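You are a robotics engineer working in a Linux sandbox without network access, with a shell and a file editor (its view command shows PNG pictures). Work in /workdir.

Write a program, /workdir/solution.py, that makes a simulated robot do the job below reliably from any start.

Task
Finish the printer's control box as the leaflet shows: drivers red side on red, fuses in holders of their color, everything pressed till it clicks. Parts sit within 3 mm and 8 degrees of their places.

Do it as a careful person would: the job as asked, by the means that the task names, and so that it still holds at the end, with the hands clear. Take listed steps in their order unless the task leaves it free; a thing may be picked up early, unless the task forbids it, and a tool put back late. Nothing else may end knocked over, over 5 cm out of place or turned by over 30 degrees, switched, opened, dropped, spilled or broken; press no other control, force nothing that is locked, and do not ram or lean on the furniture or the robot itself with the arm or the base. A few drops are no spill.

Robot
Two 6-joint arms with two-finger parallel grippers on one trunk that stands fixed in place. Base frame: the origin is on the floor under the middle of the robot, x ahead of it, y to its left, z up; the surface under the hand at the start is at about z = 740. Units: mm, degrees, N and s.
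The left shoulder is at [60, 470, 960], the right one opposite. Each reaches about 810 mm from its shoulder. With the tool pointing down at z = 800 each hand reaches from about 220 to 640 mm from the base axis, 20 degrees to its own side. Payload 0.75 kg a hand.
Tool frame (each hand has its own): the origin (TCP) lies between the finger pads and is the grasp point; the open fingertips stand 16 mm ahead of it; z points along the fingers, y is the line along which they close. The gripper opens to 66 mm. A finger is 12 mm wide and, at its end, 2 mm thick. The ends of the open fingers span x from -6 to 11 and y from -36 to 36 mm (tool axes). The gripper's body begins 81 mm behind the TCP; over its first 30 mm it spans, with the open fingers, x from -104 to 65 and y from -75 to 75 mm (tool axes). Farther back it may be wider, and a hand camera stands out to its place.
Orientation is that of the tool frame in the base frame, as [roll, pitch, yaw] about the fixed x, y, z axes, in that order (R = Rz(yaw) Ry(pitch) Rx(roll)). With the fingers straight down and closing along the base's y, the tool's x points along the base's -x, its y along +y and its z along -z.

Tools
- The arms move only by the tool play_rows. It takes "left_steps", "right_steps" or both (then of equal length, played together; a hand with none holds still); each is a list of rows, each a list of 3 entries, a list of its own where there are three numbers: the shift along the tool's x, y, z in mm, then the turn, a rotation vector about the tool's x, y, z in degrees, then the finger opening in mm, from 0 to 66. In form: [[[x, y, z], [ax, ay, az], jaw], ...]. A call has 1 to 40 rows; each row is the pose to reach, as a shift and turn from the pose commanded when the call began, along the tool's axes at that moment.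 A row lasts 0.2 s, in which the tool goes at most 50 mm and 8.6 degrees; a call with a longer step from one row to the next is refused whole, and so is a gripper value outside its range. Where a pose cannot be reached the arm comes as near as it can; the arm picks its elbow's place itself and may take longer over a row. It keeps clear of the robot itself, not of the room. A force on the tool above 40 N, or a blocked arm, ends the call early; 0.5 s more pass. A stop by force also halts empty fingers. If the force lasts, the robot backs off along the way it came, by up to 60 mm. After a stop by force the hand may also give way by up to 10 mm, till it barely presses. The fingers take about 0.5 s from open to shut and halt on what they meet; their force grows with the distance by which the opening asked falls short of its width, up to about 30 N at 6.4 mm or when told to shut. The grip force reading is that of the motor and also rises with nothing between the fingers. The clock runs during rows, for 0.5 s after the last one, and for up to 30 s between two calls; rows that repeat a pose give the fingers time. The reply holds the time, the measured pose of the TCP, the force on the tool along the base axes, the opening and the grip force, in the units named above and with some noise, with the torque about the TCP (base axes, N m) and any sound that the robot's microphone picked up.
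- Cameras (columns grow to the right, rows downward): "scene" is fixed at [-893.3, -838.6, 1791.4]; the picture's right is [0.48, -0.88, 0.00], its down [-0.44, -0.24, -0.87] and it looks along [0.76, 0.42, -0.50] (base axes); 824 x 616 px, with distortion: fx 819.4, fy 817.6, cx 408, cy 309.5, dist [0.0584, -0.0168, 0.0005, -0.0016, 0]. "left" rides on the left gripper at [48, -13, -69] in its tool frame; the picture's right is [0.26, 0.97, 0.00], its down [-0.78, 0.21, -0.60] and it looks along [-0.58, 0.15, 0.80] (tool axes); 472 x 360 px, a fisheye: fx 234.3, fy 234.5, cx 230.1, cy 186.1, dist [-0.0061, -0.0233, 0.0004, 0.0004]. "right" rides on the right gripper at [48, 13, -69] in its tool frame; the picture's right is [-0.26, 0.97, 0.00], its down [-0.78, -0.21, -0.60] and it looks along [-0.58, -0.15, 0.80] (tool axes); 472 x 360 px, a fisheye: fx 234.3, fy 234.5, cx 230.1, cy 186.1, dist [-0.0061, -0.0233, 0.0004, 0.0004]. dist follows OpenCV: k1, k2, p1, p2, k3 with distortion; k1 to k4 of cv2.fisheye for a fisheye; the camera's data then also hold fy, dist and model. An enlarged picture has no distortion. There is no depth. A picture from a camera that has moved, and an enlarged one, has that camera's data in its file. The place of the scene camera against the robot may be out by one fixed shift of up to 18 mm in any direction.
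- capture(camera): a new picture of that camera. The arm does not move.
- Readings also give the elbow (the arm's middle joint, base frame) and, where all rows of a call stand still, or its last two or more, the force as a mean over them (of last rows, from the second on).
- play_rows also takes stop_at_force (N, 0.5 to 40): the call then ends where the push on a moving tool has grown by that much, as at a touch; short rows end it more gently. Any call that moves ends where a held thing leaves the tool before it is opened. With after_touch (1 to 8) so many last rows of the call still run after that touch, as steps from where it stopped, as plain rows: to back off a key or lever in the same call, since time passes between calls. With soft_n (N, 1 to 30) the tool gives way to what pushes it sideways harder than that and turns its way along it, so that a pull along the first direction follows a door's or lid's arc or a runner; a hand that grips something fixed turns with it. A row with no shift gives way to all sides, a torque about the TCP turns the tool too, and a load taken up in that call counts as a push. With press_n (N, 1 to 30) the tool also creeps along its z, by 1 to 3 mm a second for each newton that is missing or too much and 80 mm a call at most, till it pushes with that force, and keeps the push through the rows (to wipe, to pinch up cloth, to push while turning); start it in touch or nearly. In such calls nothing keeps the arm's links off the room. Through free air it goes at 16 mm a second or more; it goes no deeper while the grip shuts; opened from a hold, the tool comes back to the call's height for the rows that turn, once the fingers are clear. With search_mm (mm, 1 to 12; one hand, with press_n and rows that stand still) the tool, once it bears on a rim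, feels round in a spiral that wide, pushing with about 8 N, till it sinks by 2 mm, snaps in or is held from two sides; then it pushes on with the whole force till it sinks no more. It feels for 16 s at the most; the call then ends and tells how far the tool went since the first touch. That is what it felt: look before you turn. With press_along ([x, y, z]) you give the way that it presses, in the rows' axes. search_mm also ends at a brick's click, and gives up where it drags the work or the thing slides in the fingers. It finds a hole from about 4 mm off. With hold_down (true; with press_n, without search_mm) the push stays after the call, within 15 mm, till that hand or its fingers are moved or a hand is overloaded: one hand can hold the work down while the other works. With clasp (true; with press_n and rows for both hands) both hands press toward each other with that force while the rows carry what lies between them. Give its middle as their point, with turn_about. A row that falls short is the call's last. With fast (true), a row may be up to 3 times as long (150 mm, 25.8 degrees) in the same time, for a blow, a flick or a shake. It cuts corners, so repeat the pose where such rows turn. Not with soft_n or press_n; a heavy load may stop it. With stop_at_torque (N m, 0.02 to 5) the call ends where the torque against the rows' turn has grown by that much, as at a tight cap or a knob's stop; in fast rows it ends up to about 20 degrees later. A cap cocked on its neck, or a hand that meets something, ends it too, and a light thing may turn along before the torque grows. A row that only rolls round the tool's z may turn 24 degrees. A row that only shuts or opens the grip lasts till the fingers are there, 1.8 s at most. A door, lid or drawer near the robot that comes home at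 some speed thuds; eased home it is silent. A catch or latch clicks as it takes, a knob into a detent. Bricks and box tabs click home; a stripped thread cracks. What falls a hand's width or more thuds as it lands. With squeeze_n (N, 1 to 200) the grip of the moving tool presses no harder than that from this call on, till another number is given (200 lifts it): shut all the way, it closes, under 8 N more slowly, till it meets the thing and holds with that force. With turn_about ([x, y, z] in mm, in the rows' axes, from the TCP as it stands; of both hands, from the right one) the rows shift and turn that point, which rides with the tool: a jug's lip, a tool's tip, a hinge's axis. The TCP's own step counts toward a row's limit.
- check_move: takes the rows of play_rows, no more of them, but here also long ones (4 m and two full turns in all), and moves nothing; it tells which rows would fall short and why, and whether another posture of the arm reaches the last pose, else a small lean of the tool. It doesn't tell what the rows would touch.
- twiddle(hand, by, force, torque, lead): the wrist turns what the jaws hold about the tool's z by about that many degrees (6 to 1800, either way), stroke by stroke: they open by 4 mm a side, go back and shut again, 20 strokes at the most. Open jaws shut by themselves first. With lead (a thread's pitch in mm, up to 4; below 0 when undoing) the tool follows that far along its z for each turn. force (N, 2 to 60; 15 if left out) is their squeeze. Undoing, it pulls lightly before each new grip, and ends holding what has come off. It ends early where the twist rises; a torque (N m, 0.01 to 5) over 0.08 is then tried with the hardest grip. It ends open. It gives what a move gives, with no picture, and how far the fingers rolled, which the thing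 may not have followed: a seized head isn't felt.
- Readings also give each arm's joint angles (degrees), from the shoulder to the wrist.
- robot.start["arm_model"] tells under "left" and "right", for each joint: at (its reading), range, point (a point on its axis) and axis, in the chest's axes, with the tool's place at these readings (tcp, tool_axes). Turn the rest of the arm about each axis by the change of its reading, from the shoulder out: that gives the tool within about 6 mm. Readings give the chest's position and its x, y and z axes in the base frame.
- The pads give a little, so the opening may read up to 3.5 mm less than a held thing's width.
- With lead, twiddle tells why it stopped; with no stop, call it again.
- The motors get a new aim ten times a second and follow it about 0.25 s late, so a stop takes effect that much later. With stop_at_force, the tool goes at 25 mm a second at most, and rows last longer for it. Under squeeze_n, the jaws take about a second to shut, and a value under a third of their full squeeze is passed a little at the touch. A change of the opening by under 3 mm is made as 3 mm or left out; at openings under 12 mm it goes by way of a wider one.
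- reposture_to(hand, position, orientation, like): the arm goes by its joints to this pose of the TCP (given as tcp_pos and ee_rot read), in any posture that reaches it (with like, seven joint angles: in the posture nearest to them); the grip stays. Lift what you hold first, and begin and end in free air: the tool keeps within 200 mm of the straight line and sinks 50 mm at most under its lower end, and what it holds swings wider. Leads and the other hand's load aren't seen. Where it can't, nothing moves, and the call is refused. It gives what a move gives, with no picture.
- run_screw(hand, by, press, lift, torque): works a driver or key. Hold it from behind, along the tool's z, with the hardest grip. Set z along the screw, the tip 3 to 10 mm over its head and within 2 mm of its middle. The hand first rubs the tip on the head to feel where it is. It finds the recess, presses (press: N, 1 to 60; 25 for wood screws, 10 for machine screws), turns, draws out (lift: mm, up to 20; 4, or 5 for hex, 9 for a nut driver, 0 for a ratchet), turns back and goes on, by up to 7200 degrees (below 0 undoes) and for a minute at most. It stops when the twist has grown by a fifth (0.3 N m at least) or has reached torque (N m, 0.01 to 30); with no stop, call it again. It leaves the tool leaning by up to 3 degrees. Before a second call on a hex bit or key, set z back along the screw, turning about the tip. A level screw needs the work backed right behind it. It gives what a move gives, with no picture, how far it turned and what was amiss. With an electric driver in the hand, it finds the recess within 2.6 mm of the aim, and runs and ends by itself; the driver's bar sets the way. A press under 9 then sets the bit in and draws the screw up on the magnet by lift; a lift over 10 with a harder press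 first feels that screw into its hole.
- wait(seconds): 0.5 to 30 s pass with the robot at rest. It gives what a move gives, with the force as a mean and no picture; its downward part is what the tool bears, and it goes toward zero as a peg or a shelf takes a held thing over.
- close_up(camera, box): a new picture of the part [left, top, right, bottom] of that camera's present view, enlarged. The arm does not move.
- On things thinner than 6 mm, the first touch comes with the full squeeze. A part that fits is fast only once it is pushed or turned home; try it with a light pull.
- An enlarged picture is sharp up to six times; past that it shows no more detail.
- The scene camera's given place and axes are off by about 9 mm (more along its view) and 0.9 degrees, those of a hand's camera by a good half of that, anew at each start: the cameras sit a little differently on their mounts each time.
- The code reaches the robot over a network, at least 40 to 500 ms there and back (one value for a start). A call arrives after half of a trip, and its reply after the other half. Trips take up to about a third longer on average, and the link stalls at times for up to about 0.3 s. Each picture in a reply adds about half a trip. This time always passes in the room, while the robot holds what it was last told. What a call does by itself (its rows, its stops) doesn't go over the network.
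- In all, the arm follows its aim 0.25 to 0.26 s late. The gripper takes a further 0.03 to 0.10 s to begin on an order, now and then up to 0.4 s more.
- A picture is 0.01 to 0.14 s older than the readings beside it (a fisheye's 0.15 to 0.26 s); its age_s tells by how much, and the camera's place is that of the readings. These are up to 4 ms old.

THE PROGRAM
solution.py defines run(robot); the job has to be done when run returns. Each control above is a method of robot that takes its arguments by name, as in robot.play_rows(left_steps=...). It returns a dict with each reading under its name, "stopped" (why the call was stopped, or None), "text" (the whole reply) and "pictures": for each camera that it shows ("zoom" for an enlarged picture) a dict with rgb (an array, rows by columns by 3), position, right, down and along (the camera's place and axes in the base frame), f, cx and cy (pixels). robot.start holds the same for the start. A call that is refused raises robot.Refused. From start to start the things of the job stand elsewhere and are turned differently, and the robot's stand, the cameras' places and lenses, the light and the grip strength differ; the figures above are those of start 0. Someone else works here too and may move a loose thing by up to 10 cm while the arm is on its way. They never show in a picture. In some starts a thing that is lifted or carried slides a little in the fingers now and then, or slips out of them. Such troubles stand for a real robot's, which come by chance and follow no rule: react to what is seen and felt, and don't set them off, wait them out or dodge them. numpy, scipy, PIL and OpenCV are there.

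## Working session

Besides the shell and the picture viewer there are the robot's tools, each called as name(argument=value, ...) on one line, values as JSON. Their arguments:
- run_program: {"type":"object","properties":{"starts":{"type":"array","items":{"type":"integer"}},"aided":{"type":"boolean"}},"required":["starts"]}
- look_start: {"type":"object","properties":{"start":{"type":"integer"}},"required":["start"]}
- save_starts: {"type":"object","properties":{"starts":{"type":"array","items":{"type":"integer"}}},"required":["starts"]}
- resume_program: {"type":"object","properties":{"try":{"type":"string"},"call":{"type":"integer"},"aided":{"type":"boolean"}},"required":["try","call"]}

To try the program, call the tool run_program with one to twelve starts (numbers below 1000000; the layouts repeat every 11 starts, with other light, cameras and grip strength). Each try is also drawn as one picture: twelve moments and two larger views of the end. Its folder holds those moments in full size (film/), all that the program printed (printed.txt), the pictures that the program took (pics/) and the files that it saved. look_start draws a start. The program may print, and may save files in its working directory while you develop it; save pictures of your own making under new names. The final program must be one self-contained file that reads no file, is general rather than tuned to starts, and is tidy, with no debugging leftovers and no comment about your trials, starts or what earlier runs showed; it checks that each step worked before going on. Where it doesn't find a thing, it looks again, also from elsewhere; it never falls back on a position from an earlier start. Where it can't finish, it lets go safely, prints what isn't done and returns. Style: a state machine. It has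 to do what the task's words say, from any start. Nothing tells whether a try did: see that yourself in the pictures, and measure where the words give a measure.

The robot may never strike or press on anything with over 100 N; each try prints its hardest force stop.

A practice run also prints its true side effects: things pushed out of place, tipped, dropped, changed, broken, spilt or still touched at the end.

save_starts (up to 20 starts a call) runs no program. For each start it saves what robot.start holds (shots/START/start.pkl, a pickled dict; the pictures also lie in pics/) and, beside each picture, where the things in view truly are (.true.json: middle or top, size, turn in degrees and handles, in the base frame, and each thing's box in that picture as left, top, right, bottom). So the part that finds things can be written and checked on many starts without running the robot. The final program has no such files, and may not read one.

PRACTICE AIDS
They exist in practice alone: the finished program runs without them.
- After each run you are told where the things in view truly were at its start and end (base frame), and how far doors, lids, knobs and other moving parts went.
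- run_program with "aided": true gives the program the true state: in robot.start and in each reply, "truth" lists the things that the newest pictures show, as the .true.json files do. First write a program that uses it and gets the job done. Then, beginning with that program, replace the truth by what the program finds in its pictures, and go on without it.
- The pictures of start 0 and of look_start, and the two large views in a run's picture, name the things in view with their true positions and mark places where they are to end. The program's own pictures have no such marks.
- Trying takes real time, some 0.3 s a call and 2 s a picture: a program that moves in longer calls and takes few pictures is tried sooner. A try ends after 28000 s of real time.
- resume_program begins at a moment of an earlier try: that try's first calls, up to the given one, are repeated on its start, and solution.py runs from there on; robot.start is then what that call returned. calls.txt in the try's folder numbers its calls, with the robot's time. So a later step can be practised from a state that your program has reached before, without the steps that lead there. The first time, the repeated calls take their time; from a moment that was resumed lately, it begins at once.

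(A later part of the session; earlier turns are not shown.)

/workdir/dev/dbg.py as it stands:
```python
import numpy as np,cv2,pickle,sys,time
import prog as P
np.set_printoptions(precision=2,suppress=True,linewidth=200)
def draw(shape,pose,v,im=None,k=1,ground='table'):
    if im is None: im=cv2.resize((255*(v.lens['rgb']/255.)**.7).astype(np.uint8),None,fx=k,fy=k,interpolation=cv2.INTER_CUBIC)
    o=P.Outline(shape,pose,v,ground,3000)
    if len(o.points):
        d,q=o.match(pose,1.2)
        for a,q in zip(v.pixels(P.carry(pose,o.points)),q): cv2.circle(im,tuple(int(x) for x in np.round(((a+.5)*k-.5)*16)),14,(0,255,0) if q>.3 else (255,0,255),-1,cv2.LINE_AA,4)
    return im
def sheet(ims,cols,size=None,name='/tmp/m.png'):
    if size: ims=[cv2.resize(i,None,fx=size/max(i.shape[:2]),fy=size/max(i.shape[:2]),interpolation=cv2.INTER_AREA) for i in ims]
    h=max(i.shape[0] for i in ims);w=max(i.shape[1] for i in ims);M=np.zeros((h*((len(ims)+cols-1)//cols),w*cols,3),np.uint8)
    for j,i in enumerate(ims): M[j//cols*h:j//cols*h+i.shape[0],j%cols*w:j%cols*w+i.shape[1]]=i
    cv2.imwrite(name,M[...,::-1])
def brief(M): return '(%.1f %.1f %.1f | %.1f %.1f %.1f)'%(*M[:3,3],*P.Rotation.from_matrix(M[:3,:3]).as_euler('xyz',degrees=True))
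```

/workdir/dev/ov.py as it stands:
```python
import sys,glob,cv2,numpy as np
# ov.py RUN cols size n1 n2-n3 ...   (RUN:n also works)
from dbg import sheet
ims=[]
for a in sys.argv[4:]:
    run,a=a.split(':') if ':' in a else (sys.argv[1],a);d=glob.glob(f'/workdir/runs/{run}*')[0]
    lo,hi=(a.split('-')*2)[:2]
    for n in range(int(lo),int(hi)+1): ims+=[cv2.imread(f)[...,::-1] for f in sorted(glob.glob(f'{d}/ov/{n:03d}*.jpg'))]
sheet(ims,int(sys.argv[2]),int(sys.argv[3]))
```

View /tmp/m.png

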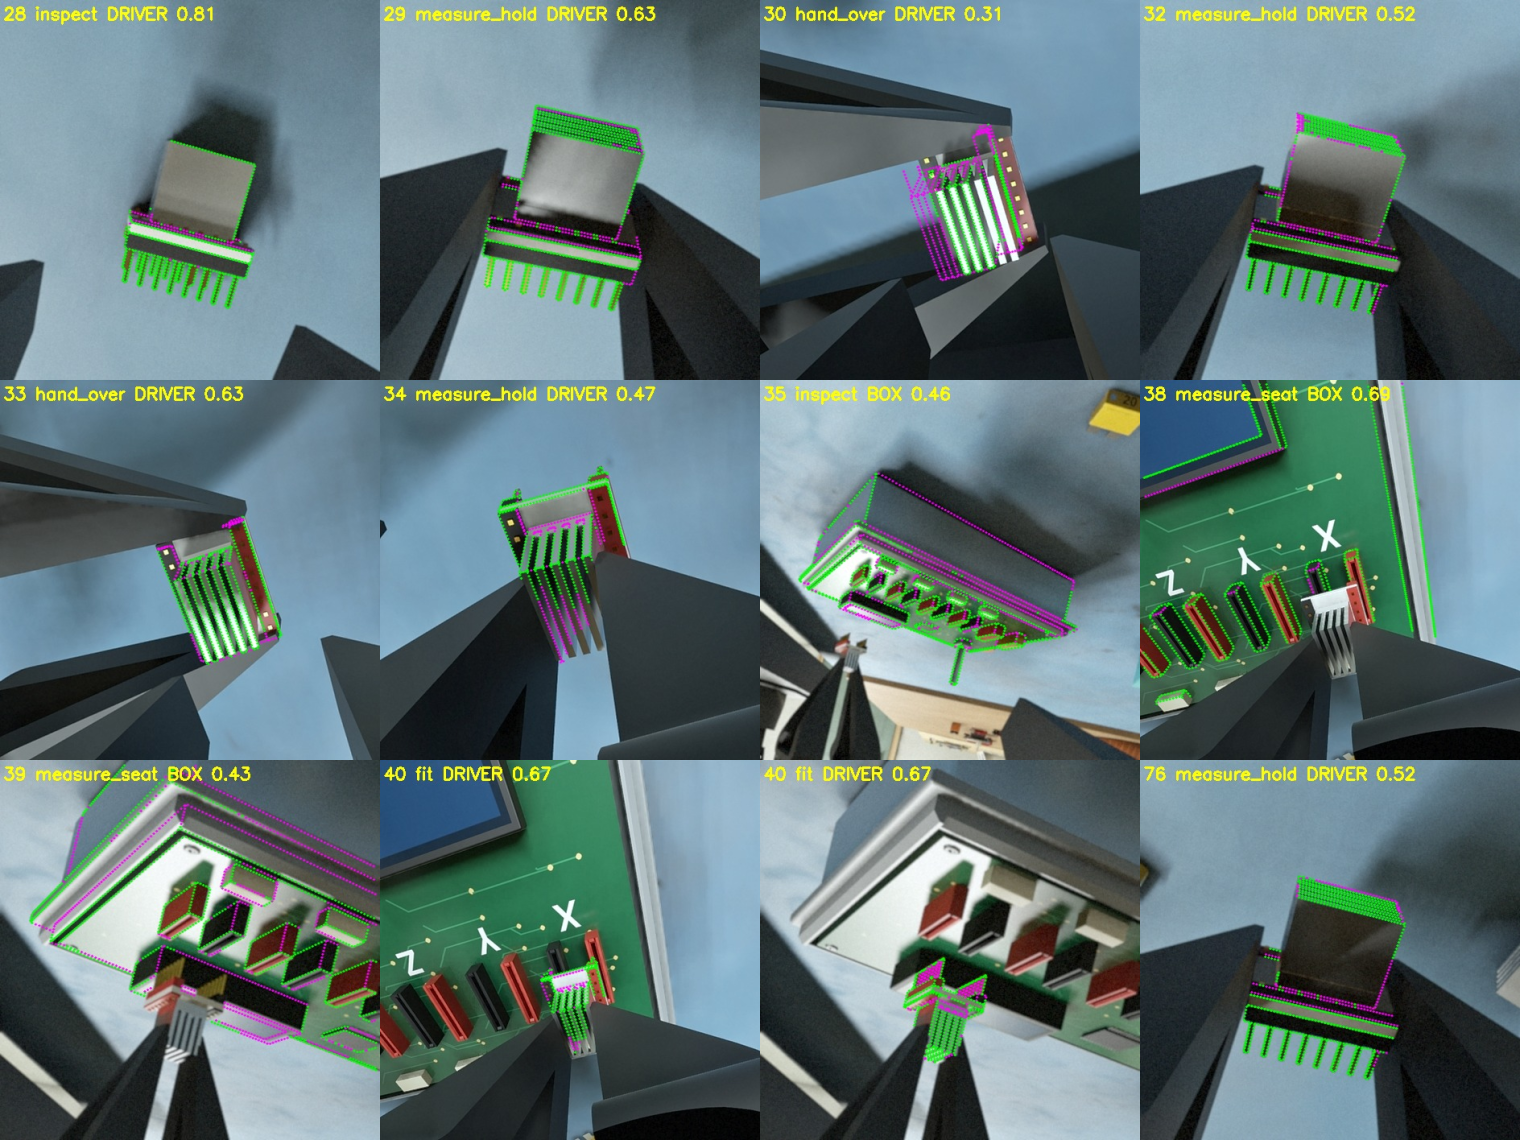

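```bash
cd /workdir && sed -n '/^CHOOSE/,$p' runs/030_start4/log.txt | cut -c1-150 | head -52; echo; grep -v '#.*scan' runs/030_start0/log.txt | sed -n '/^CHOOSE/,$p'| grep -E "BOX|plan|PULL|!!" | cut -c1-150 | head -40
```

```text
CHOOSE c78 t147 real294
   plan right move knob (408.6 -86.7 752.7 | -178.0 0.0 -147.6) tilt 2 skew 0 w 24.4 38.4 slide [-153.  -143.9    0. ]
PICK c78 t147 real295
   #42 c81 inspect KNOB 0.72 (411.5 -89.0 745.2 | -4.1 -3.8 63.8)
   line_up c85 right miss [-0.5 -1.4 -0.2 -0.1 -0.   0.2]
   close_on c87 right miss [ 2.3 -1.7  0.4  0.   0.2  0.3] w 23.9 F [-3.5 -3.4  3.9]
   #43 c89 measure_hold KNOB 0.73 (407.3 -96.1 766.9 | 0.0 1.7 63.1)
   measure_hold (-3.6 0.3 8.1 | -179.2 1.1 150.0) w 23.9
SET_DOWN c89 t177 real333
CHOOSE c93 t189 real353
   plan right move cover (558.4 -208.1 783.9 | 179.9 0.0 -101.3) tilt 0 skew 0 w 30 44 slide [-153.  -143.9    0. ]
PICK c93 t189 real353
   #44 c95 inspect COVER 0.79 (555.6 -207.3 740.8 | -0.4 -0.2 -101.4)
   line_up c99 right miss [-0.7  0.3  0.5 -0.1  0.3 -0.1]
   close_on c101 right miss [-1.7  1.4  1.   0.  -0.3  0.1] w 29.3 F [5.1 2.2 4.6]
   #45 c103 measure_hold COVER 0.68 (544.1 -212.0 760.4 | -1.8 -1.5 -101.1)
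   measure_hold (2.0 3.3 41.7 | -179.5 0.3 -0.3) w 29.3
SET_DOWN c103 t212 real392
CHOOSE c107 t224 real415
   plan right pull box (520.4 -29.3 791.8 | -180.0 24.0 -96.3) tilt 24 skew 0 w 53.6 66 slide [-153.  -143.9    0. ]
PICK c107 t224 real415
   #46 c109 inspect BOX 0.61 (557.7 -2.9 740.7 | 0.4 -0.4 -6.5)
   line_up c113 right miss [-0.1 -2.1 -0.2  0.  -0.1 -0.2]
   close_on c115 right miss [ 0.6  0.4  0.6  0.1 -0.1  0.4] w 53.8 F [-9.6 -8.7  1.5]
PULL c115 t246 real441
   #47 c120 inspect BOX 0.66 (391.0 -146.6 741.9 | 2.0 0.1 -4.4)
CHOOSE c120 t258 real461
   plan left pass driver (391.7 133.2 742.4 | 179.2 0.0 121.3) tilt 1 skew 0 w 20.4 34.4 slide None
PICK c120 t258 real461
   #48 c123 inspect DRIVER 0.73 (390.3 131.8 750.7 | 179.0 -75.8 -57.6)
   line_up c126 left miss [-0.7 -0.4 -1.6 -0.  -0.3 -0.4]
   close_on c128 left miss [ 3.2  1.9  1.5 -0.   0.8  0.1] w 19.4 F [-2.5  1.6  4.5]
   #49 c130 measure_hold DRIVER 0.54 (387.1 137.9 777.7 | 179.7 -74.3 -57.0)
   measure_hold (-1.4 0.3 -9.7 | 2.5 76.9 -179.1) w 19.4
HAND_OVER c130 t284 real499
   #50 c133 hand_over DRIVER 0.68 (476.4 41.3 830.6 | 19.0 -53.7 68.2)
   line_up c135 right miss [ 0.4 -0.6  0.1 -0.2 -0.  -0.2]
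   close_on c137 right miss [-0.6  0.1  0.6  0.4 -0.   0.1] w 7.9 F [-4.5 -4.9  2.2]
   #51 c140 measure_hold DRIVER 0.65 (476.5 42.8 830.3 | 21.6 -52.9 68.6)
   measure_hold (0.7 0.2 9.0 | -177.1 -0.5 89.9) w 7.9
OFFER c140 t309 real548
   #52 c144 inspect BOX 0.39 (389.9 -147.6 738.9 | 0.1 0.4 -4.5)
   #53 c144 inspect BOX 0.21 (456.8 -162.6 729.5 | -1.6 4.0 -3.5)
   #54 c144 inspect BOX 0.23 (457.3 -161.8 729.2 | -2.3 4.0 -5.2)
!! offer: the box is not where it was
RECOVER c144 t330 real582
SET_DOWN c148 t337 real591
   c151 stopped stopped in row 4 (right hand): the force on the tool passed its limit at 55 N (the readings are from after the stop); the commanded po
!! set_down: the right hand stopped: stopped in row 4 (right hand): the force on the tool passed its limit at 55 N (the readings are from after the st
RECOVER c151 t352 real616
SET_DOWN c155 t358 real625
   c156 stopped stopped in row 3 (right hand): the force on the tool passed its limit at 40 N (the readings are from after the stop); the commanded po

   plan right move knob (441.6 -226.5 752.9 | -178.0 0.0 -144.8) tilt 2 skew 0 w 24.4 38.4 slide [-176.9 -113.1    0. ]
   plan right move driver (434.5 -116.2 743.9 | -179.8 0.0 134.2) tilt 0 skew 0 w 20.4 34.4 slide [-176.9 -113.1    0. ]
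   plan right move driver (515.4 -112.1 741.9 | -179.6 8.0 155.7) tilt 8 skew 0 w 20.4 34.4 slide [-176.9 -113.1    0. ]
   plan right pull box (613.7 -109.9 790.5 | 180.0 32.0 179.5) tilt 32 skew 0 w 16.85 23.85 slide [-176.9 -113.1    0. ]
   #33 c100 inspect BOX 0.35 (635.1 -102.3 740.7 | -0.1 0.3 89.5)
   #34 c100 inspect BOX 0.28 (658.7 -96.5 737.7 | 4.3 -2.7 -92.8)
   #35 c100 inspect BOX 0.28 (644.6 -94.9 736.6 | 5.2 -3.6 -93.6)
!! pick: the box is not where it was
   plan right pull box (614.2 -111.0 791.1 | 179.7 32.0 179.5) tilt 32 skew 0 w 16.85 23.85 slide [-185.6 -118.2    0. ]
   #38 c110 inspect BOX 0.36 (634.8 -101.9 740.7 | -0.0 -0.0 89.8)
   #39 c110 inspect BOX 0.28 (658.2 -96.8 738.0 | -4.4 1.9 88.1)
   #40 c110 inspect BOX 0.29 (643.9 -94.2 735.8 | 4.5 -3.2 -93.2)
!! pick: the box is not where it was
   plan right pull box (615.2 -110.9 790.8 | -179.7 32.0 179.6) tilt 32 skew 0 w 16.85 23.85 slide [-194.1 -123.4    0. ]
   #43 c120 inspect BOX 0.39 (635.2 -102.8 740.6 | -0.5 0.6 89.4)
   #44 c120 inspect BOX 0.29 (656.0 -107.8 739.7 | 4.4 2.4 -88.2)
   #45 c120 inspect BOX 0.29 (656.0 -107.7 739.8 | 4.4 2.4 -88.2)
!! pick: the box is not where it was
   plan right pull box (614.2 -110.8 792.5 | -180.0 24.0 179.5) tilt 24 skew 0 w 16.85 23.85 slide [-194.  -123.5    0. ]
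   #48 c130 inspect BOX 0.44 (635.2 -102.5 739.3 | 0.4 0.5 89.5)
   #49 c130 inspect BOX 0.32 (638.2 -105.4 739.4 | 3.5 3.4 -88.2)
   #50 c130 inspect BOX 0.43 (635.2 -102.6 739.4 | 0.3 0.5 89.4)
!! pick: the box is not where it was
   plan right pull box (613.6 -110.7 791.2 | 179.8 24.0 179.5) tilt 24 skew 0 w 16.85 23.85 slide [-193.9 -123.7    0. ]
   #53 c140 inspect BOX 0.45 (634.8 -102.6 739.5 | 0.6 0.4 89.4)
   #54 c140 inspect BOX 0.34 (641.0 -107.6 736.7 | 4.2 2.1 -89.1)
   #55 c140 inspect BOX 0.37 (645.4 -93.7 733.9 | 6.1 0.6 -90.1)
PULL c145 t296 real515
   #56 c150 inspect BOX 0.51 (437.1 -235.5 740.0 | 0.7 0.7 87.5)
   #57 c150 inspect BOX 0.51 (437.3 -235.5 739.9 | 0.6 0.7 87.5)
   #58 c150 inspect BOX 0.51 (437.1 -235.5 740.0 | 0.7 0.7 87.5)
   plan left pass driver (317.4 69.5 742.3 | 179.2 8.0 61.8) tilt 8 skew 0 w 20.4 34.4 slide None
   #63 c175 inspect BOX 0.55 (440.0 -239.1 741.5 | -0.7 0.7 88.0)
   #64 c179 measure_seat BOX 0.56 (438.2 -229.4 741.8 | -0.7 -6.9 88.3)
   #65 c179 measure_seat BOX 0.50 (439.8 -237.8 741.0 | -0.7 -0.3 87.9)
   #67 c185 measure_seat BOX 0.58 (438.2 -232.7 739.7 | -0.5 -3.1 88.3)
   #68 c185 measure_seat BOX 0.35 (438.5 -235.3 741.1 | 1.0 -5.4 87.3)
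   #70 c191 measure_seat BOX 0.69 (437.3 -236.1 739.3 | 0.3 -0.1 87.8)
   #71 c191 measure_seat BOX 0.33 (438.3 -235.5 738.1 | 1.0 -3.0 87.5)
!! align: the box can't be made out
```

```bash
cd /workdir && sed -n '1,22p' runs/030_start7/log.txt | cut -c1-150; sed -n '/^CHOOSE/,$p' runs/030_start7/log.txt | grep -v '#.*scan' | cut -c1-150 | head -42
```

```text
WAKE c0 t0 real0
   #1 c5 fit fingers 0.80 (0.2 3.4 4.8 | -0.0 0.0 -0.0)
   #2 c8 fit fingers 0.82 (-2.1 4.9 -1.8 | 0.0 -0.0 -0.0)
SEARCH c8 t15 real24
   #3 c13 scan BOX 0.66 (590.6 107.9 741.1 | 4.0 0.5 162.3)
   #4 c13 scan BOX 0.66 (590.5 107.9 741.1 | 4.0 0.5 162.3)
CALIBRATE c13 t28 real43
   #5 c15 calibrate BOX 0.59 (595.5 123.6 740.2 | 4.5 -0.4 164.1)
   #6 c17 calibrate BOX 0.61 (598.6 139.7 740.1 | -0.2 -0.6 160.8)
   #7 c19 calibrate BOX 0.59 (604.2 137.9 740.1 | 0.4 0.2 161.4)
!! calibrate: no free way for the left hand
RECOVER c19 t45 real72
SEARCH c22 t50 real78
CALIBRATE c22 t50 real78
   #8 c24 calibrate BOX 0.58 (603.9 138.9 740.1 | 0.1 0.0 161.3)
   #9 c26 calibrate BOX 0.56 (597.7 139.6 737.4 | 0.2 -0.5 160.9)
   #10 c28 calibrate BOX 0.62 (601.5 139.1 741.0 | 0.4 0.0 161.5)
!! calibrate: no free way for the left hand
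RECOVER c28 t67 real108
SEARCH c31 t72 real115
CALIBRATE c31 t72 real115
   #11 c33 calibrate BOX 0.59 (602.1 141.8 740.1 | -0.1 -0.1 161.4)
CHOOSE c121 t255 real435
   plan left move driver (399.1 174.5 739.0 | -179.5 0.0 58.4) tilt 0 skew 0 w 20.4 34.4 slide [-150.9   98.1    0. ]
PICK c121 t255 real435
   #39 c123 inspect DRIVER 0.66 (399.7 175.7 749.5 | -176.8 -75.2 -124.5)
   line_up c125 left miss [ 0.3 -0.  -0.5  0.3  0.   0.3]
   close_on c127 left miss [ 0.8  0.1  1.  -0.1  0.1  0.3] w 19.5 F [-0.3 -0.7  4.6]
   #40 c129 measure_hold DRIVER 0.57 (393.5 178.7 777.9 | 179.5 -75.4 -120.4)
   measure_hold (-0.5 0.0 -9.4 | 1.9 75.8 -178.8) w 19.5
SET_DOWN c129 t275 real458
CHOOSE c133 t286 real472
   plan left pull box (599.4 97.9 791.8 | 180.0 24.0 159.6) tilt 24 skew 0 w 22.3 36.3 slide [-159.3  103.5    0. ]
PICK c133 t286 real473
   #41 c135 inspect BOX 0.68 (594.2 123.4 741.5 | -0.5 0.1 159.6)
   line_up c137 left miss [-0.3  0.1  0.5 -0.1  0.2  0.1]
   close_on c139 left miss [ 1.  -0.5 -0.7 -0.1  0.1  0.3] w 22.1 F [-7.9  5.4  2.7]
PULL c139 t302 real496
   #42 c144 inspect BOX 0.74 (434.1 233.7 741.1 | -0.4 0.2 158.2)
CHOOSE c144 t314 real520
   plan right pass driver (328.4 -4.4 742.0 | 178.1 0.0 -133.9) tilt 2 skew 0 w 20.4 34.4 slide None
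PICK c144 t314 real521
   #43 c147 inspect DRIVER -0.28 (324.7 12.0 746.1 | 172.3 -75.7 -126.3)
   #44 c147 inspect DRIVER -0.27 (324.6 10.0 751.2 | -104.1 -0.1 144.1)
!! pick: the driver is not where it was
RECOVER c147 t322 real532
SEARCH c151 t330 real540
END c211 real 697 {'reposture_to': 10, 'play_rows': 450, 'capture': 81, 'close_up': 86, 'wait': 10}
```

```bash
cd /workdir/dev && python3 ov.py 030_start0 4 380 33 64 65 67 68 71 030_start4:52 030_start7:43; sed -n '/^SEARCH c151/,$p' ../runs/030_start7/log.txt | cut -c1-100 | head -12; cut -c1-80 ../runs/030_start7/calls.txt | sed -n '130,134p;152,157p' | tr '\n' ';'
```

```text
SEARCH c151 t330 real540
   #45 c154 scan RACK -0.16 (279.6 48.8 722.3 | 0.0 1.6 48.1)
   #46 c155 scan DRIVER 0.81 (272.0 21.8 749.3 | 179.6 -75.9 -124.1)
   #47 c166 scan RACK 0.31 (213.6 -662.8 739.4 | 0.4 0.8 -37.8)
END c211 real 697 {'reposture_to': 10, 'play_rows': 450, 'capture': 81, 'close_up': 86, 'wait': 10}
130 280.3 s play_rows;131 282.0 s play_rows;132 283.7 s play_rows;133 286.0 s play_rows;134 291.5 s play_rows;152 332.4 s play_rows;153 332.6 s capture;154 333.1 s close_up;155 334.2 s close_up;156 339.5 s play_rows;157 343.7 s play_rows;
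```

View /tmp/m.png

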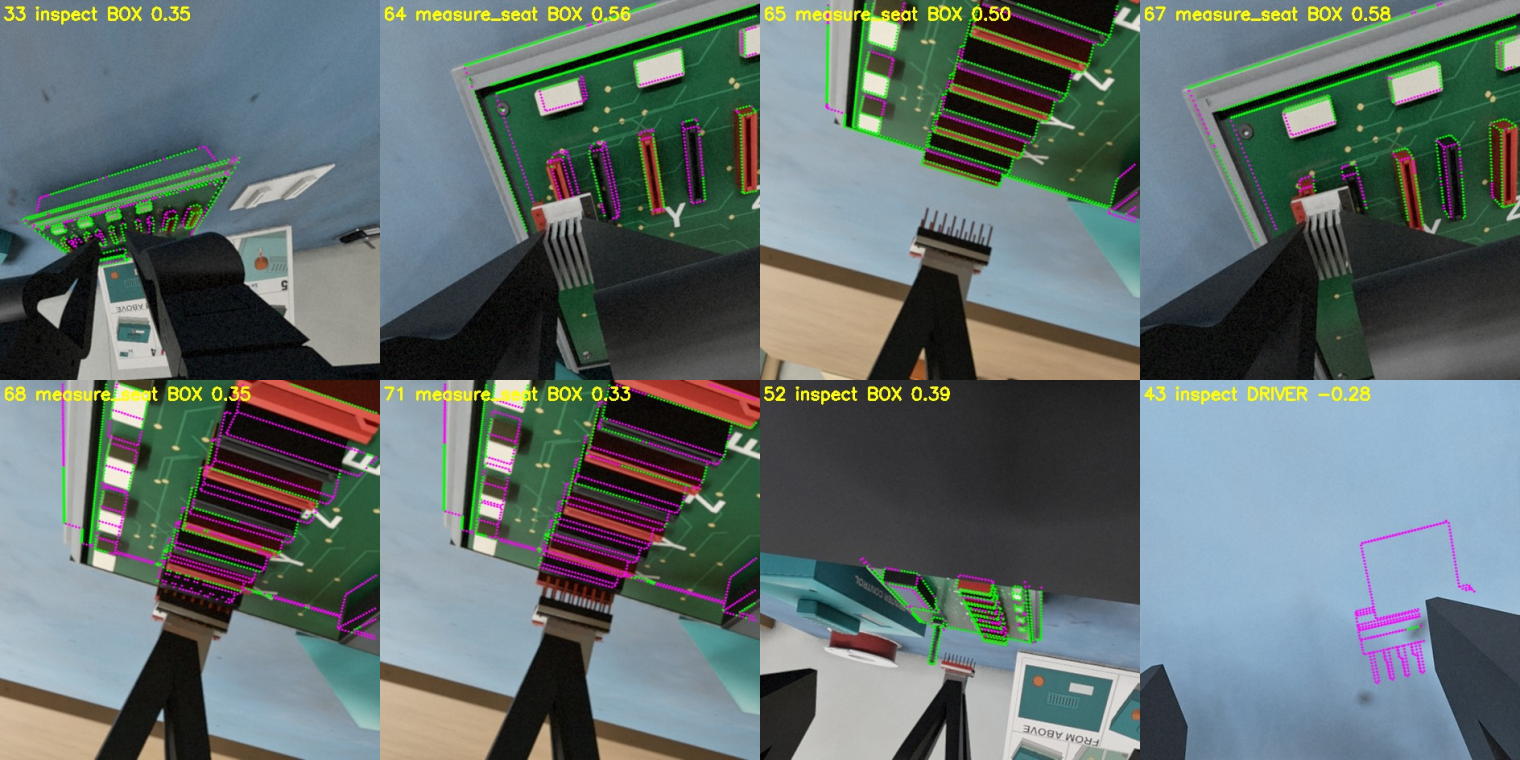

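```bash
cd /workdir && df -h . | tail -1; ls runs/030_start6/pics | sed -n '1,400p' | grep -E '^1[01]' | tr '\n' ' '; python3 - <<'E'
import cv2,glob,numpy as np
def g(r,n): 
    f=sorted(glob.glob(f'runs/{r}/pics/{n:03d}_*.png'))[0];return cv2.resize(cv2.imread(f),None,fx=1.5,fy=1.5,interpolation=cv2.INTER_CUBIC)
import os
for r,ns in(('030_start6',(113,114)),('030_start0',(179,180))):
    print([os.path.basename(f) for n in ns for f in glob.glob(f'runs/{r}/pics/{n:03d}_*.png')])
E
```

```text
/dev/vda        252G  2.7G   79G   4% /
111_zoom.json 111_zoom.png []
[]
```

```bash
cd /workdir && ls runs/030_start6/pics | grep png | tr '\n' ' ' | cut -c1-1500; sed -n '108,114p' runs/030_start6/calls.txt
```

```text
000_left.png 000_right.png 000_scene.png 006_left.png 010_right.png 013_right.png 015_zoom.png 018_zoom.png 021_zoom.png 024_zoom.png 027_zoom.png 031_zoom.png 034_zoom.png 037_zoom.png 039_zoom.png 043_right.png 046_zoom.png 048_right.png 049_zoom.png 050_zoom.png 051_zoom.png 052_zoom.png 054_zoom.png 055_zoom.png 056_zoom.png 059_right.png 060_zoom.png 061_zoom.png 064_right.png 065_zoom.png 066_zoom.png 068_right.png 072_left.png 073_zoom.png 074_zoom.png 077_zoom.png 088_zoom.png 095_zoom.png 111_zoom.png 121_zoom.png 125_zoom.png 133_zoom.png 138_zoom.png 141_zoom.png 142_zoom.png 148_zoom.png 149_zoom.png 155_zoom.png 156_zoom.png 158_zoom.png 159_zoom.png 164_zoom.png 165_zoom.png 171_zoom.png 181_zoom.png 186_zoom.png 195_zoom.png 200_zoom.png 202_zoom.png 203_zoom.png 208_zoom.png 209_zoom.png 215_zoom.png 216_zoom.png 218_zoom.png 219_zoom.png 224_zoom.png 225_zoom.png 231_zoom.png 237_zoom.png 242_zoom.png 249_zoom.png 
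108 260.1 s play_rows
109 260.2 s close_up
110 264.4 s play_rows
111 267.5 s play_rows
112 267.6 s close_up
113 267.8 s close_up
114 272.2 s play_rows
```

```bash
cd /workdir && python3 - <<'E'
import cv2,glob,numpy as np
ims=[cv2.resize(cv2.imread(f'runs/030_start6/pics/{n}_zoom.png'),None,fx=1.6,fy=1.6,interpolation=cv2.INTER_CUBIC) for n in (142,203)]
cv2.imwrite('/tmp/m.png',np.hstack(ims))
E
```

```text
(no output)
```

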